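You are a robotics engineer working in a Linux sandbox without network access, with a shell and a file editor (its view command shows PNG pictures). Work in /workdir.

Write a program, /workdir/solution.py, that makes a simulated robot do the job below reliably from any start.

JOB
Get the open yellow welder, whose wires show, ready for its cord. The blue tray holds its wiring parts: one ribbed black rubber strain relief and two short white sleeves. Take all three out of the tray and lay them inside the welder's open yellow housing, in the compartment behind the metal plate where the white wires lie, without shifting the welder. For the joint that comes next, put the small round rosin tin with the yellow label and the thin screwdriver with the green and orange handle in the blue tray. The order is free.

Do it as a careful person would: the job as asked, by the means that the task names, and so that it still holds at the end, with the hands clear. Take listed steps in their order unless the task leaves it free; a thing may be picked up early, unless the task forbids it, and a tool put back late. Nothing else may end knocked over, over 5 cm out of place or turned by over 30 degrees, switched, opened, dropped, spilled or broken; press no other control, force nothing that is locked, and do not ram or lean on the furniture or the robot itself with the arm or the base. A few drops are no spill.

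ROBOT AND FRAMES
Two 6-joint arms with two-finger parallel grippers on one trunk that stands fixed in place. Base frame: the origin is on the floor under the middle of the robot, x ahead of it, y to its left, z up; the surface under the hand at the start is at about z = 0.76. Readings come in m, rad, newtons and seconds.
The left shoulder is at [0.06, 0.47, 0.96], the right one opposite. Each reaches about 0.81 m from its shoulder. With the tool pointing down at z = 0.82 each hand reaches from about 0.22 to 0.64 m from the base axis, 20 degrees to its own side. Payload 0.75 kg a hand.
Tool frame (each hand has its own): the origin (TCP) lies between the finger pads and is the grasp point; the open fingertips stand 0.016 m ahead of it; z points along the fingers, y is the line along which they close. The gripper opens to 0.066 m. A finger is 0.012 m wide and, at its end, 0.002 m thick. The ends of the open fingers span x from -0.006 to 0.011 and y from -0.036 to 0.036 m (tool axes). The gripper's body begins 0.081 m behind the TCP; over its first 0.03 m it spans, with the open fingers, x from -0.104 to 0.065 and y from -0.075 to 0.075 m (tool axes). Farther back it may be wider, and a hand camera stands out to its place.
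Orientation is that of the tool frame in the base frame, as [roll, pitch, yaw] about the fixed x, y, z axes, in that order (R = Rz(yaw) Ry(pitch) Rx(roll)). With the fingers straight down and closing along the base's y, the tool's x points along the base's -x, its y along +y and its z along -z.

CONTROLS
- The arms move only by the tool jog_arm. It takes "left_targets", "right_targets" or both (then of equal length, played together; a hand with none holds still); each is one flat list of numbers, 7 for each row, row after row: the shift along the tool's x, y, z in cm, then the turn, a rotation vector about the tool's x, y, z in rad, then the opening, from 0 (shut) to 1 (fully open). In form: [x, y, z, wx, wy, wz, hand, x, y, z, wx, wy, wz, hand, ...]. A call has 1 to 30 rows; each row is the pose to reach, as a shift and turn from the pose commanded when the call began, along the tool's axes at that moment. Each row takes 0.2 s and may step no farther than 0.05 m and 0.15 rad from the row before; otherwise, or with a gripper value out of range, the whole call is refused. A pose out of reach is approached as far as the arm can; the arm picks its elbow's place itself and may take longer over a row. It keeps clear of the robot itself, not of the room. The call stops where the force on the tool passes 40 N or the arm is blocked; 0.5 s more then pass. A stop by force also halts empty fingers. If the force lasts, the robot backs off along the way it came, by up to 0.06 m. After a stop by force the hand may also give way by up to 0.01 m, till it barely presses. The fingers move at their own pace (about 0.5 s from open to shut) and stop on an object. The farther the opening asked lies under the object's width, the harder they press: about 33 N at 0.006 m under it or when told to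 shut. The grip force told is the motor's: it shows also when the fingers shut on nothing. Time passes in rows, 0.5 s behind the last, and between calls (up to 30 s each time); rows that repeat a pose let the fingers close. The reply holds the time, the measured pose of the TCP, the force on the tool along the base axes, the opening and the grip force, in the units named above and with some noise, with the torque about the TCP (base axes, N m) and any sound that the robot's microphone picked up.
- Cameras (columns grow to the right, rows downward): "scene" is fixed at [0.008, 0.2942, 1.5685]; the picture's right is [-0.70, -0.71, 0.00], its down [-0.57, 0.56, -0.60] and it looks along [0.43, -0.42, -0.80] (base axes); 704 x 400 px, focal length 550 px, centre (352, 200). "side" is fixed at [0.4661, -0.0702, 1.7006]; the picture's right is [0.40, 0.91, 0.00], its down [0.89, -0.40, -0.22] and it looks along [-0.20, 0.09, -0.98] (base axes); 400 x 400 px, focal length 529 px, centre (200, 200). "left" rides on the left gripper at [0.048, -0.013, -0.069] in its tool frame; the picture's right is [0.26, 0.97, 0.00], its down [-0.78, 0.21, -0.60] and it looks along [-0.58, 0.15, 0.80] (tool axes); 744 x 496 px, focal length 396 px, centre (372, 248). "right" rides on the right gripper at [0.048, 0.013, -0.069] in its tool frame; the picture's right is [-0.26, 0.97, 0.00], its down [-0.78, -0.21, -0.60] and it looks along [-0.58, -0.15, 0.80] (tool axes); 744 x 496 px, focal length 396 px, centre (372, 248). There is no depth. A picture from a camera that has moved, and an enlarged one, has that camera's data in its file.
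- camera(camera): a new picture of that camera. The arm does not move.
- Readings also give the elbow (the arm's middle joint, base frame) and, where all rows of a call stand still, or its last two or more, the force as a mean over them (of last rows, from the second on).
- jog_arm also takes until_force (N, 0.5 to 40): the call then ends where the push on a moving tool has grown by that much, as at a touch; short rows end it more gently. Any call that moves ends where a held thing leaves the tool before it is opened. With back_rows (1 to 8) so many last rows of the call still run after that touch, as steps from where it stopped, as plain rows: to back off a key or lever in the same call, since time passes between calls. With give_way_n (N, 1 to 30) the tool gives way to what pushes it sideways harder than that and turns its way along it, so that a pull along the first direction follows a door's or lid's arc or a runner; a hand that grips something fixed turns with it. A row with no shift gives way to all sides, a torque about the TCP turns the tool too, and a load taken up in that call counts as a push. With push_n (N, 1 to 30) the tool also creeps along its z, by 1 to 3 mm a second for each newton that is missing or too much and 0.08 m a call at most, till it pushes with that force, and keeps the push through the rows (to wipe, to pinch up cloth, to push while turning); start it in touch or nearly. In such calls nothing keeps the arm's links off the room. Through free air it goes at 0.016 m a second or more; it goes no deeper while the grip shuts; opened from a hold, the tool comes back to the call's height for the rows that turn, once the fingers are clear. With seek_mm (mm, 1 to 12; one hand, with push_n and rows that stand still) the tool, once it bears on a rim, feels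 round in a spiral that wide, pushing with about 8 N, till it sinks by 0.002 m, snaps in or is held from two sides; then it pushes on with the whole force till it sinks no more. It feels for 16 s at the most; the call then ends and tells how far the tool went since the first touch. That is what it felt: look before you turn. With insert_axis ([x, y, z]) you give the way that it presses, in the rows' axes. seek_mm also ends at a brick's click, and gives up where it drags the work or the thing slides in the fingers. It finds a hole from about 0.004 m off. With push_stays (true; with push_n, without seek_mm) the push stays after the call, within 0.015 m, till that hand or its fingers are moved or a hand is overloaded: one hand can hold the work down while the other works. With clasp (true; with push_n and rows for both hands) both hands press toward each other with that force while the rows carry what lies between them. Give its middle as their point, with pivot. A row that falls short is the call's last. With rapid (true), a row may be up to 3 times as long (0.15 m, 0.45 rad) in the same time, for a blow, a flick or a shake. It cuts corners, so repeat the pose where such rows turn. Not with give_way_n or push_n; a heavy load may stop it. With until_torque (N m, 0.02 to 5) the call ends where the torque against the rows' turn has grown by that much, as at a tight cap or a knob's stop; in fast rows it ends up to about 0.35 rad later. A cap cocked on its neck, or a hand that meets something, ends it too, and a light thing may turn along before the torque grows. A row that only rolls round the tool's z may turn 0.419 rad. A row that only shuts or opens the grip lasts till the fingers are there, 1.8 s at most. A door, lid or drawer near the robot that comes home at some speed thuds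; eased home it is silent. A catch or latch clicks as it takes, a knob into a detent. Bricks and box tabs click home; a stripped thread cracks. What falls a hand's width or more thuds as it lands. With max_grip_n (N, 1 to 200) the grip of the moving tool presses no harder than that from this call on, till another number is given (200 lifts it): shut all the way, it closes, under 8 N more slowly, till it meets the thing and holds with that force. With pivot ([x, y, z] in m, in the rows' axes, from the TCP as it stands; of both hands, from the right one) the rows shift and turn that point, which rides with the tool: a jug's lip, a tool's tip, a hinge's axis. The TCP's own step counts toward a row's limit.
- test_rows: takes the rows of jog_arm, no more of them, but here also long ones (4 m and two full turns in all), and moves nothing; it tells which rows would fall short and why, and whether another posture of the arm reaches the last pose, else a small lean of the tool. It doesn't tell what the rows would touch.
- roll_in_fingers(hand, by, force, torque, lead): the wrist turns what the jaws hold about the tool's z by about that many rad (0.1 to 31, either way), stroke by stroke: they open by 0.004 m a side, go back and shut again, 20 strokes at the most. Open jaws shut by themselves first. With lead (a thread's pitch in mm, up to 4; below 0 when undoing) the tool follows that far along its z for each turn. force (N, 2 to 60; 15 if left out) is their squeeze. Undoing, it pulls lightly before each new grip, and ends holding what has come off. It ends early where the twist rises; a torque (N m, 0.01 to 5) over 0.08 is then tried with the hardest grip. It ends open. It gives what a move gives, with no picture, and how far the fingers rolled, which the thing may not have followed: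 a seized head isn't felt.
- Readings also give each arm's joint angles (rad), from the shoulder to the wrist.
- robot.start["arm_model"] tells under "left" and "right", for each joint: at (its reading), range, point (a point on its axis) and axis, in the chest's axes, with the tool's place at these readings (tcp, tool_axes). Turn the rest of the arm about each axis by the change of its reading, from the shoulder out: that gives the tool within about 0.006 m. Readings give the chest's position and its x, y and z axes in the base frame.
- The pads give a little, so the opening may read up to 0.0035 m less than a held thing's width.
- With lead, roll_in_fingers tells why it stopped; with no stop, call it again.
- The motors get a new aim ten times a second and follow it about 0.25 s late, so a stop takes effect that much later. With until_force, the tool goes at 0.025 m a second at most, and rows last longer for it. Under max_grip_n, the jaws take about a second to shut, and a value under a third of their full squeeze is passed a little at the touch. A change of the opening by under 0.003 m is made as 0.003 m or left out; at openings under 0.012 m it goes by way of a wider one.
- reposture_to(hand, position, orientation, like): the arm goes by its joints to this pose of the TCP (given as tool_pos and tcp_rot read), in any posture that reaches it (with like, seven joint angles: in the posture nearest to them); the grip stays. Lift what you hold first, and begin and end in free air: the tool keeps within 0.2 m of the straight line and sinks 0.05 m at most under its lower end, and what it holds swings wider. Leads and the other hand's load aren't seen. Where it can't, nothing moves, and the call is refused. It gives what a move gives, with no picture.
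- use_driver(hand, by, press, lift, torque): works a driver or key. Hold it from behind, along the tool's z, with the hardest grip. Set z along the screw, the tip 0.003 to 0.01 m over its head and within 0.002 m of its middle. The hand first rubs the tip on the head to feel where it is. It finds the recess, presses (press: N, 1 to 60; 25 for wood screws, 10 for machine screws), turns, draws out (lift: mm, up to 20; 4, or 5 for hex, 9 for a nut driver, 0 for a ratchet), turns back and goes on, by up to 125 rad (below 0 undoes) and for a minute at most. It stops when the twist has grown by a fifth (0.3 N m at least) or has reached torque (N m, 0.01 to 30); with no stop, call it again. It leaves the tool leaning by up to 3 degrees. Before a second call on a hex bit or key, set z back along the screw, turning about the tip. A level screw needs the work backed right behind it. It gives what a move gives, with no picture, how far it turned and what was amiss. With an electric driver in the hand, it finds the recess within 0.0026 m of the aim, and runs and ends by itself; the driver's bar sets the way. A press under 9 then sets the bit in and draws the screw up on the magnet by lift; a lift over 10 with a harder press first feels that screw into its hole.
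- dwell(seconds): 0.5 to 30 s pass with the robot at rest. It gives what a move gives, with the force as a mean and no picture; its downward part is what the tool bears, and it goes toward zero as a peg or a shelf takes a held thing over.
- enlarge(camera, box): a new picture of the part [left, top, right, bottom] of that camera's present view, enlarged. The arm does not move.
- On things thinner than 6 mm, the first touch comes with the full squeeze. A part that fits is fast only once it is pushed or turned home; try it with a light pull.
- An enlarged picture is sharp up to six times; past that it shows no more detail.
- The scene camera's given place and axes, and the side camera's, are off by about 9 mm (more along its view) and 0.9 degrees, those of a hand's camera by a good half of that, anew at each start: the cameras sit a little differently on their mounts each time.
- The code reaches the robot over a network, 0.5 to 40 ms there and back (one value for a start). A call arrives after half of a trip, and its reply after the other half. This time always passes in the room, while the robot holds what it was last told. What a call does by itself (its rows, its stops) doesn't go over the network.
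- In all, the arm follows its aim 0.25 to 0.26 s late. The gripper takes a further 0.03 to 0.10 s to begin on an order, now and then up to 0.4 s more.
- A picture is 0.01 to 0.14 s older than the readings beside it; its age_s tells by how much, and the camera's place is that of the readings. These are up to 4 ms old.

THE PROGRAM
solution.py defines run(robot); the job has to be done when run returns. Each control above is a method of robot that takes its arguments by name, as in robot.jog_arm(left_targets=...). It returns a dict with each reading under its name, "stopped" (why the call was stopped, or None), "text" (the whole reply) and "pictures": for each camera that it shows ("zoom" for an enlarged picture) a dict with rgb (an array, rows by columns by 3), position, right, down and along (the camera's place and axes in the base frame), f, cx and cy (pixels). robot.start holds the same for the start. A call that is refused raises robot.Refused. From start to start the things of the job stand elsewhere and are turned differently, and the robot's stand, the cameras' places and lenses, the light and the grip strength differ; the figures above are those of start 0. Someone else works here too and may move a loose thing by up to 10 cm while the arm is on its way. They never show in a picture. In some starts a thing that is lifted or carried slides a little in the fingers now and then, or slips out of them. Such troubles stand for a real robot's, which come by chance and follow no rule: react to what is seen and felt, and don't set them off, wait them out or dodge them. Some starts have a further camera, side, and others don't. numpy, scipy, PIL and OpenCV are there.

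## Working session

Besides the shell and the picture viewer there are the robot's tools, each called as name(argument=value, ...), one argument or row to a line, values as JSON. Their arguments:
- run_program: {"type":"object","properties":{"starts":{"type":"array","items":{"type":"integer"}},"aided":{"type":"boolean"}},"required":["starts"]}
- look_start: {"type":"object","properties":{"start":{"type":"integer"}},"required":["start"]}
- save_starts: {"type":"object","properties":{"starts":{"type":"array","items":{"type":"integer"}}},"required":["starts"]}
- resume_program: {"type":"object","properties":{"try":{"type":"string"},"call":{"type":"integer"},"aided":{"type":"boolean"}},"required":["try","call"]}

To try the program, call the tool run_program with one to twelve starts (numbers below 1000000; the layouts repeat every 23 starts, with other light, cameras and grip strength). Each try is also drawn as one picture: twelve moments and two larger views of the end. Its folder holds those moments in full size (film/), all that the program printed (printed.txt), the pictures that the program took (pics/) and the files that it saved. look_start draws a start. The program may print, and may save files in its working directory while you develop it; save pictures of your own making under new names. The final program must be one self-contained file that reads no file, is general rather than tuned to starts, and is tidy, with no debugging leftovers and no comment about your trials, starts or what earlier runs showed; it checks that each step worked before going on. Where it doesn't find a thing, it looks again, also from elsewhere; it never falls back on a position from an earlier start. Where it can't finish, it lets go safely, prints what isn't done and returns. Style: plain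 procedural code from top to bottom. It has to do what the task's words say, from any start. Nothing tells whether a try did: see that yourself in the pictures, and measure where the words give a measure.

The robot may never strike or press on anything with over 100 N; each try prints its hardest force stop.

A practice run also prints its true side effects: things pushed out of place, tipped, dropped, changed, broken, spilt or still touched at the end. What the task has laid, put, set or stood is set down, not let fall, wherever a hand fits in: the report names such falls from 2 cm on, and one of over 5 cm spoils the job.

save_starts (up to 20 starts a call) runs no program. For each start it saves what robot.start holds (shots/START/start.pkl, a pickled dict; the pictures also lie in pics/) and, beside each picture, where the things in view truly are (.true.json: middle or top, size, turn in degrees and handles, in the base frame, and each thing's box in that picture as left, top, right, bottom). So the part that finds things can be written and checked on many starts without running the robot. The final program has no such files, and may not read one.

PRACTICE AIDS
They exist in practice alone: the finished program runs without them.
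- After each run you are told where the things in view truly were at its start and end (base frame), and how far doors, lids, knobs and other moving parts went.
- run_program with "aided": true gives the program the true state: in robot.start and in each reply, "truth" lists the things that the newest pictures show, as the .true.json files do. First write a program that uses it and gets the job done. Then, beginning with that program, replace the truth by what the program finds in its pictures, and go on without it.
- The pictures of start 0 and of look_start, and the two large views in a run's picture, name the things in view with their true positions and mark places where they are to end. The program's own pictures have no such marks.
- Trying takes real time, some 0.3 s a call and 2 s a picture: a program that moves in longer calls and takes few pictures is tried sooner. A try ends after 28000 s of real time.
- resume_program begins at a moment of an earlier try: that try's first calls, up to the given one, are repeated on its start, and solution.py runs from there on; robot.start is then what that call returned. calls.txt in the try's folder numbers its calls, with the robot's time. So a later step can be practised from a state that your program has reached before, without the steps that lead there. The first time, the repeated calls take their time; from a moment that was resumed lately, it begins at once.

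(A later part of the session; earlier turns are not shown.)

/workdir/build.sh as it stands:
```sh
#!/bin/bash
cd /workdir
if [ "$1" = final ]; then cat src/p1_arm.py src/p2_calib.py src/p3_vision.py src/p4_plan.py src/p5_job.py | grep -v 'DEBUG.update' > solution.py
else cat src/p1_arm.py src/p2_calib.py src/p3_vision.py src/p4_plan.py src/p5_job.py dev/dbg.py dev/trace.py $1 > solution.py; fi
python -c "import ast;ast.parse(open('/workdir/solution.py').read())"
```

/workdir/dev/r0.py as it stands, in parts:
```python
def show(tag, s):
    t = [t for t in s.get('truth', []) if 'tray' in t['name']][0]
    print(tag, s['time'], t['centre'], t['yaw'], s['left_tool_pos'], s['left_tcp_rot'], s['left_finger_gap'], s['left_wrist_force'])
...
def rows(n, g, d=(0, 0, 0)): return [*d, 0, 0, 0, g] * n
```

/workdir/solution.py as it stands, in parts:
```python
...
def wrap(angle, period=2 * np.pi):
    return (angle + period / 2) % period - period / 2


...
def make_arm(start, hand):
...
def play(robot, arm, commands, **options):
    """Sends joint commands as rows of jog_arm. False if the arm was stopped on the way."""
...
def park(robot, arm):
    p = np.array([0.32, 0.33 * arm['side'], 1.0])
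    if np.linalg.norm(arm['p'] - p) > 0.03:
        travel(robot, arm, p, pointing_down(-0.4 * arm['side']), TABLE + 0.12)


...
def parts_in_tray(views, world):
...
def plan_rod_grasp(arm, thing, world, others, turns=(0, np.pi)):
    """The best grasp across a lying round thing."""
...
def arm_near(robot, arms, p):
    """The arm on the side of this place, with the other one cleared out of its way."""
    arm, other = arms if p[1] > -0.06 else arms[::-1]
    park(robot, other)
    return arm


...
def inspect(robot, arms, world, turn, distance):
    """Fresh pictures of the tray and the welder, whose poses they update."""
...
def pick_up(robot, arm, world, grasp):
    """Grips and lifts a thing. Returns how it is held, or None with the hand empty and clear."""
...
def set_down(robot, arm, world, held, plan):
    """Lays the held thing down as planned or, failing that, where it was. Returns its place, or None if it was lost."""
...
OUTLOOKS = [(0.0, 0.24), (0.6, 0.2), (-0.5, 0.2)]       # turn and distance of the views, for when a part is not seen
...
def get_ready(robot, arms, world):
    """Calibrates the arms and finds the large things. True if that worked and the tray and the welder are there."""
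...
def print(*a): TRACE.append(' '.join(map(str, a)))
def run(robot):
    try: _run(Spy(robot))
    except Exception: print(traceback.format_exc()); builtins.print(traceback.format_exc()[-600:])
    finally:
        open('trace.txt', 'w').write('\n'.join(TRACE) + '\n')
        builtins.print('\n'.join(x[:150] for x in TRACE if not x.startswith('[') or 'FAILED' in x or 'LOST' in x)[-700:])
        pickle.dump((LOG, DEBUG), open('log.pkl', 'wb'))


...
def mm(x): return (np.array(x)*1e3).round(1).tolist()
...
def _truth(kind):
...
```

run_program(
  starts=[138,133,140],
  aided=true,
)

```text
start 138: the program ran to its end; ended at 148 s after 82 calls; force stops 0; side effects: none; picture: runs/045_start138/film.png
truly, at the start (base frame, m): spare strain relief middle [0.37, -0.02, 0.772], turned -90.0 degrees; open welder middle [0.473, 0.063, 0.786], turned -90.0 degrees; insulating sleeve middle [0.37, 0.01, 0.766], turned 0.0 degrees; insulating sleeve middle [0.37, 0.035, 0.766], turned 0.0 degrees; rosin tin middle [0.39, 0.14, 0.77], turned -90.0 degrees; parts tray middle [0.365, 0.009, 0.772], turned -90.0 degrees; small screwdriver middle [0.437, -0.19, 0.766], turned -82.0 degrees; rosin tin lid middle [0.39, 0.14, 0.779], turned -90.0 degrees; short screw middle [0.635, 0.11, 0.762], turned 20.0 degrees; housing cover middle [0.698, 0.144, 0.808], turned -86.0 degrees; closed welder middle [0.694, 0.218, 0.786], turned -86.0 degrees; short screw middle [0.66, 0.39, 0.762], turned 160.0 degrees; heater plate middle [0.647, -0.209, 0.771], turned -92.0 degrees
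truly, at the end (base frame, m): spare strain relief middle [0.366, -0.02, 0.771], turned -90.0 degrees; open welder middle [0.473, 0.063, 0.786], turned -90.0 degrees; insulating sleeve middle [0.37, 0.011, 0.766], turned 0.0 degrees; insulating sleeve middle [0.37, 0.036, 0.766], turned 0.0 degrees; rosin tin middle [0.39, 0.14, 0.77], turned -90.0 degrees; parts tray middle [0.365, 0.009, 0.772], turned -90.0 degrees; small screwdriver middle [0.437, -0.19, 0.766], turned -82.0 degrees; rosin tin lid middle [0.39, 0.14, 0.779], turned -90.0 degrees; housing cover middle [0.698, 0.144, 0.808], turned -86.0 degrees; heater plate middle [0.647, -0.209, 0.771], turned -92.0 degrees; housing cover middle [0.767, -0.022, 0.773], turned -82.0 degrees; closed welder middle [0.694, 0.218, 0.786], turned -86.0 degrees; heater plate middle [0.716, -0.227, 0.771], turned -91.0 degrees
truly, parts that move: pliers handle turns from 0 (shut) to 28 (open) degrees: 0 at the start, 0 to 0 on the way, 0 at the end
wiring parts'] = lay_parts(robot, arms, world)
                           ~~~~~~~~~^^^^^^^^^^^^^^^^^^^^
  File "solution.py", line 1492, in lay_parts
    part, outlook = move_part(robot, arms, world, parts), 0
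                    ~~~~~~~~~^^^^^^^^^^^^^^^^^^^^^^^^^^^
  File "solution.py", line 1451, in move_part
    held = pick_up(robot, arm, world, plan)
  File "solution.py", line 1626, in g
    r=f(*a,**k); s=after(r,*a,**k)
  File "solution.py", line 1385, in pick_up
    unload(robot, arm)
    ~~~~~~^^^^^^^^^^^^
  File "solution.py", line 1666, in unload
    raise Enough()
<run_path>.Enough

Traceback (most recent call last):
  File "solution.py", line 1595, in run
    try: _run(Spy(robot))
         ~~~~^^^^^^^^^^^^
  File "solution.py", l

start 133: the program ran to its end; ended at 152 s after 87 calls; force stops 0; side effects: none; picture: runs/045_start133/film.png
truly, at the start (base frame, m): spare strain relief middle [0.42, 0.03, 0.772], turned -90.0 degrees; open welder middle [0.522, 0.114, 0.786], turned -90.0 degrees; insulating sleeve middle [0.42, 0.06, 0.766], turned 0.0 degrees; insulating sleeve middle [0.42, 0.085, 0.766], turned 0.0 degrees; rosin tin middle [0.44, 0.19, 0.77], turned -90.0 degrees; parts tray middle [0.415, 0.059, 0.772], turned -90.0 degrees; small screwdriver middle [0.468, -0.208, 0.766], turned 16.0 degrees; rosin tin lid middle [0.44, 0.19, 0.779], turned -90.0 degrees
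truly, at the end (base frame, m): spare strain relief middle [0.416, 0.03, 0.771], turned -90.0 degrees; open welder middle [0.522, 0.114, 0.786], turned -90.0 degrees; insulating sleeve middle [0.42, 0.061, 0.766], turned 0.0 degrees; insulating sleeve middle [0.42, 0.086, 0.766], turned 0.0 degrees; rosin tin middle [0.44, 0.19, 0.77], turned -90.0 degrees; parts tray middle [0.415, 0.059, 0.772], turned -90.0 degrees; small screwdriver middle [0.468, -0.208, 0.766], turned 16.0 degrees; rosin tin lid middle [0.44, 0.19, 0.779], turned -90.0 degrees; housing cover middle [0.748, 0.194, 0.808], turned -86.0 degrees; heater plate middle [0.697, -0.159, 0.771], turned -92.0 degrees; housing cover middle [0.817, 0.028, 0.773], turned -82.0 degrees; closed welder middle [0.744, 0.268, 0.786], turned -86.0 degrees; heater plate middle [0.766, -0.176, 0.771], turned -90.0 degrees; short screw middle [0.68, -0.405, 0.762], turned -70.0 degrees
truly, parts that move: pliers handle turns from 0 (shut) to 28 (open) degrees: 0 at the start, 0 to 0 on the way, 0 at the end
wiring parts'] = lay_parts(robot, arms, world)
                           ~~~~~~~~~^^^^^^^^^^^^^^^^^^^^
  File "solution.py", line 1492, in lay_parts
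    part, outlook = move_part(robot, arms, world, parts), 0
                    ~~~~~~~~~^^^^^^^^^^^^^^^^^^^^^^^^^^^
  File "solution.py", line 1451, in move_part
    held = pick_up(robot, arm, world, plan)
  File "solution.py", line 1626, in g
    r=f(*a,**k); s=after(r,*a,**k)
  File "solution.py", line 1385, in pick_up
    unload(robot, arm)
    ~~~~~~^^^^^^^^^^^^
  File "solution.py", line 1666, in unload
    raise Enough()
<run_path>.Enough

Traceback (most recent call last):
  File "solution.py", line 1595, in run
    try: _run(Spy(robot))
         ~~~~^^^^^^^^^^^^
  File "solution.py", l

start 140: the program ran to its end; ended at 144 s after 79 calls; force stops 0; side effects: none; picture: runs/045_start140/film.png
truly, at the start (base frame, m): spare strain relief middle [0.32, 0.03, 0.772], turned -90.0 degrees; open welder middle [0.422, 0.114, 0.786], turned -90.0 degrees; insulating sleeve middle [0.32, 0.06, 0.766], turned 0.0 degrees; insulating sleeve middle [0.32, 0.085, 0.766], turned 0.0 degrees; rosin tin middle [0.34, 0.19, 0.77], turned -90.0 degrees; parts tray middle [0.315, 0.059, 0.772], turned -90.0 degrees; small screwdriver middle [0.448, -0.192, 0.766], turned 28.0 degrees; rosin tin lid middle [0.34, 0.19, 0.779], turned -90.0 degrees; heater plate middle [0.597, -0.159, 0.771], turned -92.0 degrees; short screw middle [0.585, 0.16, 0.762], turned 20.0 degrees; housing cover middle [0.648, 0.194, 0.808], turned -86.0 degrees; closed welder middle [0.644, 0.268, 0.786], turned -86.0 degrees; heater plate middle [0.666, -0.176, 0.771], turned -90.0 degrees; short screw middle [0.61, 0.44, 0.762], turned 160.0 degrees
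truly, at the end (base frame, m): spare strain relief middle [0.316, 0.03, 0.771], turned -90.0 degrees; open welder middle [0.422, 0.114, 0.786], turned -90.0 degrees; insulating sleeve middle [0.32, 0.06, 0.766], turned 0.0 degrees; insulating sleeve middle [0.32, 0.085, 0.766], turned 0.0 degrees; rosin tin middle [0.34, 0.19, 0.77], turned -90.0 degrees; parts tray middle [0.315, 0.058, 0.772], turned -90.0 degrees; small screwdriver middle [0.448, -0.192, 0.766], turned 28.0 degrees; rosin tin lid middle [0.34, 0.19, 0.779], turned -90.0 degrees; housing cover middle [0.648, 0.194, 0.808], turned -86.0 degrees; heater plate middle [0.597, -0.159, 0.771], turned -92.0 degrees; housing cover middle [0.717, 0.028, 0.773], turned -82.0 degrees; long-nose pliers middle [0.664, -0.366, 0.766], turned -35.0 degrees; pliers handle middle [0.66, -0.33, 0.766], turned to 0.0 degrees (shut 0.0, open 28.0); closed welder middle [0.644, 0.268, 0.786], turned -86.0 degrees; heater plate middle [0.666, -0.176, 0.771], turned -90.0 degrees
truly, parts that move: pliers handle turns from 0 (shut) to 28 (open) degrees: 0 at the start, 0 to 0 on the way, 0 at the end
wiring parts'] = lay_parts(robot, arms, world)
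                           ~~~~~~~~~^^^^^^^^^^^^^^^^^^^^
  File "solution.py", line 1492, in lay_parts
    part, outlook = move_part(robot, arms, world, parts), 0
                    ~~~~~~~~~^^^^^^^^^^^^^^^^^^^^^^^^^^^
  File "solution.py", line 1451, in move_part
    held = pick_up(robot, arm, world, plan)
  File "solution.py", line 1626, in g
    r=f(*a,**k); s=after(r,*a,**k)
  File "solution.py", line 1385, in pick_up
    unload(robot, arm)
    ~~~~~~^^^^^^^^^^^^
  File "solution.py", line 1666, in unload
    raise Enough()
<run_path>.Enough

Traceback (most recent call last):
  File "solution.py", line 1595, in run
    try: _run(Spy(robot))
         ~~~~^^^^^^^^^^^^
  File "solution.py", l
```

```bash
cd /workdir && for s in 138 133 140; do echo == $s; grep -E '^\[u\]|lower' runs/045_start$s/trace.txt | sed 's/np.float64//g'; done
```

```text
== 138
[56] lower [-1.6, -0.5, 0.5] gap 0.0166
[u] lead [-2.7, -1.3, -14.2, -5.6, -1.2, 3.2] band [-21.8, 18.3] [-4.3, 9.3]
[u] eased [-0.1, -0.0, -0.2]
[u] ((-33.6), [-0.2, 0.3, -0.2, -0.0, -0.1, -0.1], (-0.1), -4.8)
[u] ((-34.4), [-0.0, -0.2, -0.0, 0.1, 0.2, -0.1], (0.1), -5.3)
[u] ((-34.6), [-1.0, -0.8, 1.1, 2.6, -2.6, -2.6], (-0.09), -3.5)
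[u] ((-35.6), [0.0, 0.0, 0.0, 0.0, 0.0, 0.0], (0.0), -3.6)
[u] ((-36.8), [0.3, 0.1, -0.7, 0.3, 1.5, 1.6], (0.1), -5.6)
[u] ((-37.8), [-0.0, 0.0, 0.0, 0.0, -0.0, -0.0], (-0.0), -5.7)
[u] ((-38.3), [-0.2, -0.5, 1.0, -0.3, -0.9, -0.6], (0.0), -5.3)
[u] ((-39.4), [0.3, 0.1, -0.3, 0.1, 0.2, 0.1], (-0.0), -6.2)
[u] ((-40.2), [-0.1, -0.2, -0.2, 2.4, 2.6, -3.7], (-0.01), -6.7)
[u] ((-41.3), [0.1, 0.1, -0.5, 0.2, 0.4, -0.3], (0.1), -5.9)
[u] ((-42.3), [0.0, 0.0, 0.0, 0.0, 0.0, 0.0], (0.0), -5.5)
[u] ((-43.3), [0.0, 0.0, 0.0, 0.0, 0.0, 0.0], (0.0), -6.4)
[u] ((-44.3), [0.0, 0.0, 0.0, 0.0, 0.0, 0.0], (0.0), -6.6)
[u] ((-43.9), [-0.6, -1.3, 1.1, 1.5, -0.9, -1.7], (0.3), -8.4)
[u] ((-45.5), [-0.1, 0.6, -1.2, 0.3, 1.4, 1.3], (-0.0), -6.3)
[u] ((-46.5), [0.0, 0.0, 0.0, 0.0, 0.0, 0.0], (0.0), -8.2)
[u] ((-47.5), [0.0, 0.0, 0.0, 0.0, 0.0, 0.0], (0.0), -7.1)
[u] ((-48.5), [0.0, 0.0, 0.0, 0.0, 0.0, 0.0], (0.0), -8.0)
[u] ((-49.8), [0.1, 0.3, -0.5, 0.1, 0.3, -0.1], (-0.0), -7.8)
[u] ((-50.8), [0.0, 0.0, 0.0, 0.0, 0.0, 0.0], (0.0), -8.7)
[u] ((-51.6), [-0.0, -0.2, -0.0, 0.1, 0.2, -0.1], (0.1), -8.2)
[u] ((-52.6), [0.0, 0.0, 0.0, 0.0, 0.0, 0.0], (0.0), -8.5)
[u] ((-53.4), [-0.0, -0.2, 0.4, -0.4, 0.9, -1.5], (-0.0), -9.0)
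[u] ((-54.5), [0.4, 0.1, -2.6, 1.0, 3.3, -1.3], (0.6), -8.9)
[u] ((-47.5), [-0.7, -8.0, -0.1, 1.7, -6.5, -0.5], (4.17), -7.4)
== 133
[56] lower [-0.6, -0.1, -0.2] gap 0.017
[u] lead [-3.1, -4.6, -14.3, -0.4, 0.5, 1.0] band [-21.4, 16.7] [-7.3, 6.3]
[u] eased [-0.4, -0.8, 0.3]
[u] ((-32.1), [0.0, 0.0, 0.0, 0.0, 0.0, 0.0], (0.0), -4.3)
[u] ((-33.6), [-0.3, 0.4, -1.6, 3.6, 2.1, -3.3], (-0.01), -4.0)
[u] ((-34.6), [-0.0, 0.0, -0.0, 0.0, 0.0, -0.0], (0.0), -4.1)
[u] ((-35.9), [-0.1, 0.4, -0.7, 0.2, 0.3, -0.4], (-0.0), -3.4)
[u] ((-36.9), [0.0, 0.0, 0.0, 0.0, 0.0, 0.0], (0.0), -3.8)
[u] ((-37.8), [0.2, -0.1, 0.3, -0.1, -0.0, 0.3], (0.0), -4.4)
[u] ((-38.8), [0.0, 0.0, 0.0, 0.0, 0.0, 0.0], (0.0), -6.3)
[u] ((-39.8), [0.0, 0.0, 0.0, 0.0, 0.0, 0.0], (0.0), -5.6)
[u] ((-40.8), [0.0, 0.0, 0.0, 0.0, 0.0, 0.0], (0.0), -5.1)
[u] ((-41.4), [0.1, -0.3, 0.7, -0.2, -0.7, -0.6], (-0.0), -6.6)
[u] ((-42.5), [0.2, 0.1, 0.3, -0.2, -0.2, 0.5], (-0.1), -8.0)
[u] ((-43.2), [0.6, -0.3, 0.9, -4.9, -0.1, 5.3], (0.22), -6.2)
[u] ((-44.3), [-0.2, 0.1, -0.3, 0.1, 0.0, -0.3], (0.0), -7.0)
[u] ((-45.3), [0.0, 0.0, 0.0, 0.0, 0.0, 0.0], (0.0), -7.2)
[u] ((-46.3), [0.0, 0.0, 0.0, 0.0, 0.0, 0.0], (0.0), -6.3)
[u] ((-47.3), [0.0, 0.0, 0.0, 0.0, 0.0, 0.0], (0.0), -8.7)
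[u] ((-48.2), [0.2, -0.1, 0.3, -0.1, -0.0, 0.3], (-0.0), -9.3)
[u] ((-49.3), [-0.2, 0.1, -0.3, 0.1, 0.0, -0.3], (0.0), -8.6)
[u] ((-48.5), [-0.8, -1.8, -0.5, 3.2, 0.6, -2.2], (0.88), -8.5)
[u] ((-49.5), [0.0, 0.0, 0.0, 0.0, 0.0, 0.0], (0.0), -9.7)
[u] ((-50.5), [-0.0, 0.0, -3.9, 2.3, 4.1, -3.2], (0.9), -8.5)
[u] ((-51.7), [0.7, 0.2, 0.6, -9.5, 0.3, 12.4], (0.34), -6.3)
[u] ((-50.4), [-0.1, -2.3, 0.4, 0.2, -1.6, -1.0], (1.09), -7.3)
[u] ((-51.2), [-0.0, -0.2, -0.0, 0.1, 0.2, -0.2], (0.1), -7.5)
[u] ((-50.9), [-0.0, -1.4, 0.2, 1.1, -1.2, -1.3], (0.59), -8.9)
[u] ((-51.7), [0.2, -0.1, 0.3, -0.1, -0.0, 0.3], (0.0), -8.4)
[u] ((-52.1), [0.2, -0.6, -0.9, 0.9, 1.3, -1.1], (0.5), -9.1)
[u] ((-53.1), [0.0, 0.0, 0.0, 0.0, 0.0, 0.0], (0.0), -8.2)
[u] ((-53.8), [0.3, -0.3, -0.2, 0.3, 0.5, -0.2], (0.2), -9.7)
[u] ((-52.0), [-0.4, -2.8, 0.5, 1.5, 1.7, -2.3], (1.19), -10.2)
== 140
[57] lower [-0.5, -0.5, 0.4] gap 0.0171
[u] lead [-4.3, -4.6, -9.0, 1.4, -2.4, -3.5] band [-23.5, 18.6] [-2.2, 7.6]
[u] eased [-0.0, -0.0, -0.1]
[u] ((-35.4), [-0.4, -0.0, -0.4, 1.6, 0.1, -1.8], (-0.01), -5.3)
[u] ((-36.8), [0.1, 0.4, -0.8, 0.6, 1.3, 1.3], (0.0), -6.1)
[u] ((-37.5), [0.1, -0.3, 0.6, -0.2, -0.2, 0.4], (-0.0), -7.7)
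[u] ((-38.4), [0.2, -0.1, 0.2, -0.0, 0.0, 0.3], (0.0), -6.3)
[u] ((-39.4), [0.0, 0.0, 0.0, 0.0, 0.0, 0.0], (0.0), -7.0)
[u] ((-40.4), [0.0, 0.0, 0.0, 0.0, 0.0, 0.0], (0.0), -6.3)
[u] ((-41.4), [0.0, 0.0, 0.0, 0.0, 0.0, 0.0], (0.0), -8.2)
[u] ((-42.4), [0.0, 0.0, 0.0, 0.0, 0.0, 0.0], (0.0), -7.4)
[u] ((-42.5), [-0.5, -1.0, 0.0, 3.6, -0.7, -1.9], (0.19), -9.0)
[u] ((-43.7), [0.0, 0.2, 0.0, -0.2, -0.2, 0.2], (-0.1), -9.1)
[u] ((-44.1), [0.1, -0.6, -0.3, 3.0, 1.0, -6.3], (0.19), -9.3)
[u] ((-43.3), [0.0, -1.8, -0.6, -0.9, -0.3, 3.4], (1.01), -7.6)
[u] ((-44.3), [0.0, 0.0, 0.0, 0.0, 0.0, 0.0], (0.0), -8.9)
[u] ((-45.1), [-0.0, -0.2, -0.0, 0.2, 0.2, -0.2], (0.1), -7.3)
[u] ((-45.1), [-0.1, -1.0, 0.0, -0.8, 0.7, 0.2], (0.51), -8.3)
[u] ((-46.1), [0.0, 0.0, 0.0, 0.0, 0.0, 0.0], (0.0), -7.8)
[u] ((-44.5), [-0.3, -2.6, -0.7, 2.2, 0.3, -1.5], (1.2), -7.3)
[u] ((-41.9), [0.2, -3.6, 0.3, -0.7, 0.1, 0.3], (1.61), -7.7)
[u] ((-42.9), [0.0, 0.0, 0.0, 0.0, 0.0, 0.0], (0.0), -8.9)
[u] ((-43.9), [0.0, 0.0, 0.0, 0.0, 0.0, 0.0], (0.0), -8.6)
[u] ((-42.9), [0.6, -2.1, -0.3, -1.1, 1.1, 2.2], (1.11), -9.2)
```

```bash
cd /workdir && ls -d runs/03[89]* runs/04[0-4]*; for d in runs/03[89]* runs/04[0-4]*; do echo == $d; ls $d; cut -c1-200 $d/printed.txt | head -20; done; sed -n 92,108p runs/037_start138/calls.txt | cut -c1-400
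```

```text
runs/038_start130
runs/038_start138
runs/039_start138
runs/040_start138
runs/041_start138
runs/042_start138
runs/043_start138
runs/044_start138
== runs/038_start130
calls.txt
film
film.png
log.pkl
pics
printed.txt
solution.py
trace.txt
   ## call 60 parts tray moved [0.0, 4.0, 0.0]
   ## call 94 parts tray moved [1.0, -2.0, 0.0]
   ## call 97 parts tray moved [-1.0, 5.0, 0.0]
!! call 134 ['stopped in row 6 (left hand): the held thing left the tool; the commanded pose is now the measured one']
[139] pick_up strain relief across 0 FAILED
!! call 163 ['stopped in row 4 (left hand): the held thing left the tool; the commanded pose is now the measured one']
[171] set_down LOST
!! call 283 ['stopped in row 7 (right hand): the held thing left the tool; the commanded pose is now the measured one']
[287] pick_up screwdriver across 16 FAILED
Done.
== runs/038_start138
calls.txt
film
film.png
log.pkl
pics
printed.txt
solution.py
trace.txt
   ## call 61 parts tray moved [0.0, 4.0, 0.0]
   ## call 101 parts tray moved [-2.0, 6.0, 0.0]
Done.
== runs/039_start138
calls.txt
film
film.png
pics
printed.txt
solution.py
[('parts tray', [0.365, 0.009, 0.772], -90.0)]
{'time': 107.2, 'left_tool_pos': [0.3657, 0.0369, 0.8198], 'left_tcp_rot': [3.121, 0.506, -3.14], 'left_finger_gap': 0.0166, 'left_wrist_force': [-5.1, 10.2, 4.4]}
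== runs/040_start138
calls.txt
film
film.png
pics
printed.txt
solution.py
[('parts tray', [0.367, -0.007, 0.772], -87.0)]
{'time': 172.6, 'left_tool_pos': [0.3661, 0.0079, 0.8118], 'left_tcp_rot': [3.109, 0.497, 3.073], 'left_finger_gap': 0.0166, 'left_wrist_force': [-7.9, 16.5, 4.3]}
== runs/041_start138
calls.txt
film
film.png
printed.txt
solution.py
[('parts tray', [0.365, 0.009, 0.772], -90.0)]
{'time': 113.6, 'left_tool_pos': [0.3647, 0.0363, 0.785], 'left_tcp_rot': [3.08, 0.469, 3.138], 'left_finger_gap': 0.0166, 'left_wrist_force': [-8.1, 16.3, 4.1]}
== runs/042_start138
calls.txt
film
film.png
printed.txt
solution.py
[('parts tray', [0.368, -0.009, 0.772], -87.0)]
{'time': 120.6, 'left_tool_pos': [0.3642, 0.0367, 0.783], 'left_tcp_rot': [3.084, 0.469, -3.14], 'left_finger_gap': 0.0031, 'left_wrist_force': [5.5, -9.9, -0.3]}
== runs/043_start138
calls.txt
film
film.png
printed.txt
solution.py
start 178.5 [0.367, -0.006, 0.772] -87.0 [0.3665, 0.0079, 0.783] [3.067, 0.478, 3.06] 0.0169 [1.3, -3.0, -5.8]
shut6 180.7 [0.365, -0.04, 0.772] -82.0 [0.3666, 0.008, 0.7832] [3.068, 0.48, 3.06] 0.0036 [10.0, -20.4, 0.0]
shut25 181.8 [0.365, -0.04, 0.772] -82.0 [0.3666, 0.008, 0.7832] [3.072, 0.48, 3.065] 0.0031 [3.7, -8.5, 0.1]
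wait 182.9 [0.365, -0.04, 0.772] -82.0 [0.3666, 0.008, 0.7832] [3.072, 0.48, 3.065] 0.0031 [4.3, -8.7, 0.7]
wait 184.0 [0.365, -0.04, 0.772] -82.0 [0.3666, 0.008, 0.7832] [3.072, 0.48, 3.065] 0.0031 [3.2, -9.1, -0.2]
== runs/044_start138
calls.txt
film
film.png
printed.txt
solution.py
[0.783, 0.783, 0.7831, 0.7831, 0.7832, 0.7833, 0.7833, 0.7837]
eased 184.8 [0.366, -0.005, 0.772] -87.0 [0.3656, 0.0094, 0.7837] [3.058, 0.473, 3.056] 0.0166 [7.5, -17.2, -8.5]
shut6 187.1 [0.366, -0.005, 0.772] -87.0 [0.3658, 0.0101, 0.7842] [3.06, 0.476, 3.059] 0.0036 [1.9, -1.9, -1.8]
shut25 188.2 [0.366, -0.005, 0.772] -87.0 [0.3655, 0.0106, 0.7842] [3.054, 0.475, 3.056] 0.0031 [-2.4, 4.3, -0.7]
92 168.5 s jog_arm
93 170.0 s jog_arm
94 171.3 s jog_arm
95 172.6 s jog_arm
96 172.6 s camera
97 174.0 s jog_arm
98 175.3 s jog_arm
99 176.6 s jog_arm
100 177.5 s jog_arm
101 178.5 s jog_arm
102 180.7 s jog_arm
103 181.8 s jog_arm
104 184.1 s jog_arm
105 185.6 s jog_arm
106 187.5 s jog_arm
107 188.6 s jog_arm
108 189.7 s jog_arm
```

```bash
cd /workdir && cat runs/044_start138/solution.py; cat dev/r0.py > solution.py; cat >> solution.py <<'E'
def run(robot):
    show('start', robot.start)
    show('wait', robot.jog_arm(left_targets=rows(8, G)))
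    show('shut25', robot.jog_arm(left_targets=rows(3, 0), max_grip_n=25))
    show('wait', robot.jog_arm(left_targets=rows(3, 0)))
E
```

```text
def show(tag, s):
    t = [t for t in s.get('truth', []) if 'tray' in t['name']][0]
    print(tag, s['time'], t['centre'], t['yaw'], s['left_tool_pos'], s['left_tcp_rot'], s['left_finger_gap'], s['left_wrist_force'])
G = 0.017 / 0.066
def rows(n, g, d=(0, 0, 0)): return [*d, 0, 0, 0, g] * n
import numpy as np
from scipy.spatial.transform import Rotation
def run(robot):
    s = robot.start
    up = Rotation.from_euler('xyz', s['left_tcp_rot']).as_matrix()[2]
    out = [s['left_tool_pos'][2]]
    for _ in range(12):
        s = robot.jog_arm(left_targets=rows(2, G, (0.08 * up).tolist()))
        out.append(s['left_tool_pos'][2])
        if out[-1] - out[-2] > 0.00035: break
    print(out); show('eased', s)
    show('shut6', robot.jog_arm(left_targets=rows(3, 0), max_grip_n=6))
    show('shut25', robot.jog_arm(left_targets=rows(3, 0), max_grip_n=25))
```

resume_program(
  try="037_start138",
  call=101,
  aided=true,
)

```text
start 138: the program ran to its end; ended at 183 s after 3 calls; force stops 0; side effects: sleeve is still touched; picture: runs/046_start138/film.png
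truly, at the start (base frame, m): spare strain relief middle [0.37, -0.02, 0.772], turned -90.0 degrees; open welder middle [0.473, 0.063, 0.786], turned -90.0 degrees; insulating sleeve middle [0.37, 0.01, 0.766], turned 0.0 degrees; insulating sleeve middle [0.37, 0.035, 0.766], turned 0.0 degrees; rosin tin middle [0.39, 0.14, 0.77], turned -90.0 degrees; parts tray middle [0.365, 0.009, 0.772], turned -90.0 degrees; small screwdriver middle [0.437, -0.19, 0.766], turned -82.0 degrees; rosin tin lid middle [0.39, 0.14, 0.779], turned -90.0 degrees; short screw middle [0.635, 0.11, 0.762], turned 20.0 degrees; housing cover middle [0.698, 0.144, 0.808], turned -86.0 degrees; closed welder middle [0.694, 0.218, 0.786], turned -86.0 degrees; short screw middle [0.66, 0.39, 0.762], turned 160.0 degrees; heater plate middle [0.647, -0.209, 0.771], turned -92.0 degrees
truly, at the end (base frame, m): spare strain relief middle [0.375, -0.022, 0.771], turned -91.0 degrees; open welder middle [0.473, 0.063, 0.786], turned -90.0 degrees; insulating sleeve middle [0.371, 0.006, 0.767], turned -4.0 degrees; insulating sleeve middle [0.49, 0.042, 0.771], turned 8.0 degrees; rosin tin middle [0.39, 0.14, 0.77], turned -90.0 degrees; parts tray middle [0.367, 0.003, 0.772], turned -88.0 degrees; small screwdriver middle [0.437, -0.19, 0.766], turned -82.0 degrees; rosin tin lid middle [0.39, 0.14, 0.779], turned -90.0 degrees; heater plate middle [0.647, -0.209, 0.771], turned -92.0 degrees; housing cover middle [0.698, 0.144, 0.808], turned -86.0 degrees; housing cover middle [0.767, -0.022, 0.773], turned -82.0 degrees; heater plate middle [0.716, -0.227, 0.771], turned -91.0 degrees; closed welder middle [0.694, 0.218, 0.786], turned -86.0 degrees
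start 178.5 [0.367, -0.006, 0.772] -87.0 [0.3665, 0.0079, 0.783] [3.067, 0.478, 3.06] 0.0169 [1.3, -3.0, -5.8]
wait 180.6 [0.367, -0.006, 0.772] -87.0 [0.3664, 0.008, 0.783] [3.065, 0.478, 3.06] 0.0169 [2.0, -1.9, -5.4]
shut25 181.9 [0.367, 0.003, 0.772] -88.0 [0.3664, 0.008, 0.783] [3.065, 0.478, 3.06] 0.0031 [7.5, -19.1, 0.5]
wait 183.0 [0.367, 0.003, 0.772] -88.0 [0.3664, 0.008, 0.783] [3.065, 0.478, 3.06] 0.0031 [7.6, -18.3, -0.5]
```

```bash
cd /workdir && cat dev/r0.py > solution.py; cat >> solution.py <<'E'
def run(robot):
    show('start', robot.start)
    show('shut9', robot.jog_arm(left_targets=rows(3, 0), max_grip_n=9))
    show('shut25', robot.jog_arm(left_targets=rows(3, 0), max_grip_n=25))
    for f in (6, 6, 9, 25, 6, 9, 25, 200):
        show('open', robot.jog_arm(left_targets=rows(3, G), max_grip_n=200))
        show(f'shut{f}', robot.jog_arm(left_targets=rows(3, 0), max_grip_n=f))
E
```

```text
(no output)
```

resume_program(
  try="037_start138",
  call=101,
  aided=true,
)

```text
start 138: the program ran to its end; ended at 211 s after 18 calls; force stops 0; side effects: sleeve is still touched; picture: runs/047_start138/film.png
truly, at the start (base frame, m): spare strain relief middle [0.37, -0.02, 0.772], turned -90.0 degrees; open welder middle [0.473, 0.063, 0.786], turned -90.0 degrees; insulating sleeve middle [0.37, 0.01, 0.766], turned 0.0 degrees; insulating sleeve middle [0.37, 0.035, 0.766], turned 0.0 degrees; rosin tin middle [0.39, 0.14, 0.77], turned -90.0 degrees; parts tray middle [0.365, 0.009, 0.772], turned -90.0 degrees; small screwdriver middle [0.437, -0.19, 0.766], turned -82.0 degrees; rosin tin lid middle [0.39, 0.14, 0.779], turned -90.0 degrees; short screw middle [0.635, 0.11, 0.762], turned 20.0 degrees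; housing cover middle [0.698, 0.144, 0.808], turned -86.0 degrees; closed welder middle [0.694, 0.218, 0.786], turned -86.0 degrees; short screw middle [0.66, 0.39, 0.762], turned 160.0 degrees; heater plate middle [0.647, -0.209, 0.771], turned -92.0 degrees
truly, at the end (base frame, m): spare strain relief middle [0.374, -0.045, 0.771], turned -86.0 degrees; open welder middle [0.473, 0.063, 0.786], turned -90.0 degrees; insulating sleeve middle [0.371, 0.005, 0.766], turned -2.0 degrees; insulating sleeve middle [0.49, 0.042, 0.771], turned 8.0 degrees; rosin tin middle [0.39, 0.14, 0.77], turned -90.0 degrees; parts tray middle [0.364, -0.033, 0.772], turned -84.0 degrees; small screwdriver middle [0.437, -0.19, 0.766], turned -82.0 degrees; rosin tin lid middle [0.39, 0.14, 0.779], turned -90.0 degrees; heater plate middle [0.647, -0.209, 0.771], turned -92.0 degrees; housing cover middle [0.698, 0.144, 0.808], turned -86.0 degrees; housing cover middle [0.767, -0.022, 0.773], turned -82.0 degrees; heater plate middle [0.716, -0.227, 0.771], turned -91.0 degrees; closed welder middle [0.694, 0.218, 0.786], turned -86.0 degrees
start 178.5 [0.367, -0.006, 0.772] -87.0 [0.3665, 0.0079, 0.783] [3.067, 0.478, 3.06] 0.0169 [1.3, -3.0, -5.8]
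shut9 180.7 [0.365, -0.04, 0.772] -82.0 [0.3666, 0.008, 0.7832] [3.068, 0.48, 3.06] 0.0034 [10.0, -20.4, 0.0]
shut25 181.8 [0.365, -0.04, 0.772] -82.0 [0.3666, 0.008, 0.7832] [3.072, 0.48, 3.065] 0.0031 [3.7, -8.5, 0.1]
open 183.9 [0.364, -0.032, 0.772] -84.0 [0.3666, 0.008, 0.7832] [3.073, 0.481, 3.069] 0.0169 [2.4, -4.8, 0.7]
shut6 185.9 [0.364, -0.032, 0.772] -83.0 [0.3666, 0.0082, 0.7835] [3.072, 0.482, 3.065] 0.0039 [-0.8, 0.4, 0.6]
open 187.2 [0.364, -0.032, 0.772] -83.0 [0.3666, 0.0082, 0.7835] [3.072, 0.482, 3.067] 0.0169 [2.1, -5.9, 0.5]
shut6 189.4 [0.364, -0.032, 0.772] -83.0 [0.3668, 0.0078, 0.7834] [3.075, 0.483, 3.068] 0.0039 [4.3, -13.0, 1.2]
open 191.6 [0.364, -0.032, 0.772] -83.0 [0.3669, 0.0078, 0.7834] [3.077, 0.484, 3.072] 0.0169 [2.7, -5.1, 0.2]
shut9 193.8 [0.364, -0.032, 0.772] -83.0 [0.3667, 0.0073, 0.7832] [3.079, 0.482, 3.07] 0.0036 [1.3, -5.8, -0.2]
open 195.5 [0.364, -0.032, 0.772] -83.0 [0.3667, 0.0073, 0.7832] [3.079, 0.482, 3.072] 0.0166 [3.2, -5.3, 0.8]
shut25 196.8 [0.364, -0.032, 0.772] -83.0 [0.3667, 0.0073, 0.7832] [3.08, 0.481, 3.073] 0.0031 [1.7, -5.2, -0.1]
open 198.6 [0.364, -0.032, 0.772] -83.0 [0.3667, 0.0073, 0.7832] [3.081, 0.482, 3.075] 0.0172 [1.9, -6.2, 0.4]
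shut6 201.0 [0.364, -0.032, 0.772] -83.0 [0.3667, 0.0072, 0.7832] [3.082, 0.481, 3.077] 0.0039 [2.7, -6.0, 1.6]
open 202.5 [0.364, -0.032, 0.772] -83.0 [0.3667, 0.0072, 0.7832] [3.082, 0.481, 3.077] 0.0169 [2.3, -5.2, 1.3]
shut9 204.4 [0.364, -0.033, 0.772] -84.0 [0.3668, 0.0068, 0.7831] [3.086, 0.484, 3.079] 0.0036 [5.1, -12.7, 0.7]
open 206.6 [0.364, -0.033, 0.772] -84.0 [0.3669, 0.0068, 0.7831] [3.087, 0.483, 3.081] 0.0166 [3.4, -4.5, 0.1]
shut25 207.9 [0.364, -0.033, 0.772] -84.0 [0.3669, 0.0068, 0.7831] [3.087, 0.483, 3.083] 0.0031 [2.0, -5.5, 1.0]
open 209.4 [0.364, -0.033, 0.772] -84.0 [0.3669, 0.0068, 0.7831] [3.087, 0.485, 3.084] 0.0172 [1.9, -4.5, 0.7]
shut200 210.7 [0.364, -0.033, 0.772] -84.0 [0.3669, 0.0068, 0.7831] [3.089, 0.485, 3.084] 0.0031 [2.1, -3.5, 0.1]
```

```bash
cd /workdir && for v in src_v4 src_v5 src_v6; do echo == $v; grep -A14 'def set_gap' $v/p1_arm.py; done; for d in runs/0[0-3]*; do [ -f $d/solution.py ] && echo $d $(grep -c 'max_grip_n' $d/solution.py) $(grep -o 'max_grip_n=[a-z0-9 ]*\|for force in ([0-9, ]*)' $d/solution.py | tr '\n' ';'); done | awk '{k=substr($1,6,3); if(k!=p) print; p=k}'
```

```text
== src_v4
def set_gap(robot, arm, gap):
    """Moves the fingers, with the shoulder eased off so that they do not drag. They shut softly, then firmly."""
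    eased = arm['motors'] + arm['band'][:, 0] - [0, 0.6 * arm['band'][1, 1], 0, 0, 0, 0]
    if abs(eased - arm['command'])[1] > 0.01:
        play(robot, arm, [(arm['command'] + eased) / 2, eased])
    arm['gap_asked'] = gap
    if gap == 0:
        play(robot, arm, [arm['command']] * 3, max_grip_n=6)
    play(robot, arm, [arm['command']] * 3, max_grip_n=200)
    if gap > 0 and abs(arm['gap'] - gap) > 0.0015:
        play(robot, arm, [arm['command']])


def get_in_step(robot, arm):
    """Commands the present posture by its absolute value, as rows are relative and a stop resets their origin."""
== src_v5
def set_gap(robot, arm, gap):
    """Moves the fingers, with the shoulder eased off so that they do not drag. They shut softly, then firmly."""
    eased = arm['motors'] + arm['band'][:, 0] - [0, 0.6 * arm['band'][1, 1], 0, 0, 0, 0]
    if abs(eased - arm['command'])[1] > 0.01:
        play(robot, arm, [(arm['command'] + eased) / 2, eased])
    arm['gap_asked'] = gap
    if gap == 0:
        play(robot, arm, [arm['command']] * 3, max_grip_n=6)
    play(robot, arm, [arm['command']] * 3, max_grip_n=200)
    if gap > 0 and abs(arm['gap'] - gap) > 0.0015:
        play(robot, arm, [arm['command']])


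def get_in_step(robot, arm):
    """Commands the present posture by its absolute value, as rows are relative and a stop resets their origin."""
== src_v6
def set_gap(robot, arm, gap):
    """Moves the fingers, with the shoulder eased off so that they do not drag. They shut softly, then firmly."""
    eased = arm['motors'] + arm['band'][:, 0] - [0, 0.6 * arm['band'][1, 1], 0, 0, 0, 0]
    if abs(eased - arm['command'])[1] > 0.01:
        play(robot, arm, [(arm['command'] + eased) / 2, eased])
    arm['gap_asked'] = gap
    for force in (6, 25) if gap == 0 else (200,):
        play(robot, arm, [arm['command']] * 3, max_grip_n=force)
    if gap == 0 and arm['grip'] < 15:
        play(robot, arm, [arm['command']] * 3, max_grip_n=18)
    elif gap > 0 and abs(arm['gap'] - gap) > 0.0015:
        play(robot, arm, [arm['command']])


def rise(robot, arm, height):
runs/003_start2 0
runs/004_start2 0
runs/005_start2 0
runs/006_start2 0
runs/007_start2 0
runs/008_start1 0
runs/009_start2 0
runs/010_start2 0
runs/011_start2 0
runs/012_start0 0
runs/013_start0 0
runs/014_start0 0
runs/015_start2 0
runs/016_start1 0
runs/017_start3 0
runs/018_start3 0
runs/019_start3 0
runs/020_start3 0
runs/021_start3 0
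runs/022_start3 1
runs/023_start1 0
runs/024_start8 3 max_grip_n=6;max_grip_n=15;max_grip_n=200;
runs/025_start1 2 max_grip_n=6;max_grip_n=200;
runs/026_start10 2 max_grip_n=6;max_grip_n=200;
runs/027_start20 2 max_grip_n=6;max_grip_n=200;
runs/028_start12 4 max_grip_n=200;max_grip_n=60;max_grip_n=20;max_grip_n=200;
runs/029_start26 2 for force in (6, 25);max_grip_n=force;max_grip_n=18;
runs/030_start101 2 for force in (6, 25);max_grip_n=force;max_grip_n=18;
runs/031_start106 2 for force in (6, 25);max_grip_n=force;max_grip_n=18;
runs/032_start32 2 for force in (6, 25);max_grip_n=force;max_grip_n=18;
runs/033_start120 2 for force in (6, 25);max_grip_n=force;max_grip_n=18;
runs/034_start121 2 for force in (6, 25);max_grip_n=force;max_grip_n=18;
runs/035_start38 2 for force in (6, 25);max_grip_n=force;max_grip_n=18;
runs/036_start38 2 for force in (6, 25);max_grip_n=force;max_grip_n=18;
runs/037_start132 2 for force in (6, 25);max_grip_n=force;max_grip_n=18;
runs/038_start130 2 for force in (6, 25);max_grip_n=force;max_grip_n=18;
runs/039_start138 0
```

```bash
cd /workdir && cp src_v8/*.py src/ && cat > dev/u1.py <<'E'
MODE=['soft']
def set_gap(robot, arm, gap):
    eased = arm['motors'] + arm['band'][:, 0] - [0, 0.6 * arm['band'][1, 1], 0, 0, 0, 0]
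    if abs(eased - arm['command'])[1] > 0.01:
        play(robot, arm, [(arm['command'] + eased) / 2, eased])
    arm['gap_asked'] = gap
    for force in ((6, 25) if MODE[0]=='soft' else (25,)) if gap == 0 else (200,):
        play(robot, arm, [arm['command']] * 3, max_grip_n=force)
    if gap == 0 and arm['grip'] < 15:
        print('[g] weak', arm['grip'], arm['gap'])
        play(robot, arm, [arm['command']] * 3, max_grip_n=18)
    elif gap > 0 and abs(arm['gap'] - gap) > 0.0015:
        play(robot, arm, [arm['command']])
def _run(robot):
    arms, world = [make_arm(robot.start, hand) for hand in ('left', 'right')], {'tried': []}
    get_ready(robot, arms, world)
    for n in range(8):
        MODE[0] = ['fast','soft','soft','fast'][n%4]
        views = inspect(robot, arms, world, *OUTLOOKS[0])
        parts = parts_in_tray(views, world)
        sl = sorted([p for p in parts if p['kind']=='sleeve'], key=lambda p:-p['p'][1])
        if not sl: break
        part = sl[n % len(sl)]
        arm = arm_near(robot, arms, part['p']); world['tried']=[]
        plan = plan_rod_grasp(arm, part, world, [p for p in parts if p is not part])
        t0 = _truth('tray')[0]['p']
        held = pick_up(robot, arm, world, plan)
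        t1 = _truth('tray')[0]['p']
        s = f"[x] {MODE[0]} cost {plan['cost']:.0f} deeper {mm(arm['deeper'])} tray {mm(t1-t0)[:2]} "
        if held is None: print(s+'MISS'); continue
        c = arm['p'] + arm['R'] @ held['centre']; a = arm['R'] @ held['axes'][:,0]
        T = min(_truth('sleeve'), key=lambda t: np.linalg.norm(t['p']-c))
        print(s+f"err {mm(T['p']-c)} yaw {np.degrees(wrap(T['yaw']-np.arctan2(a[1],a[0]),np.pi)):.0f} gap {arm['gap']} grip {arm['grip']}")
        set_down(robot, arm, world, held, held['back'])
    for arm in arms: park(robot, arm)
E
./build.sh dev/u1.py; sed -i "s/if not x.startswith('\[') or 'FAILED' in x or 'LOST' in x)\[-700:\]/if x.startswith(('[x]','[g]')))/" solution.py
```

```text
(no output)
```

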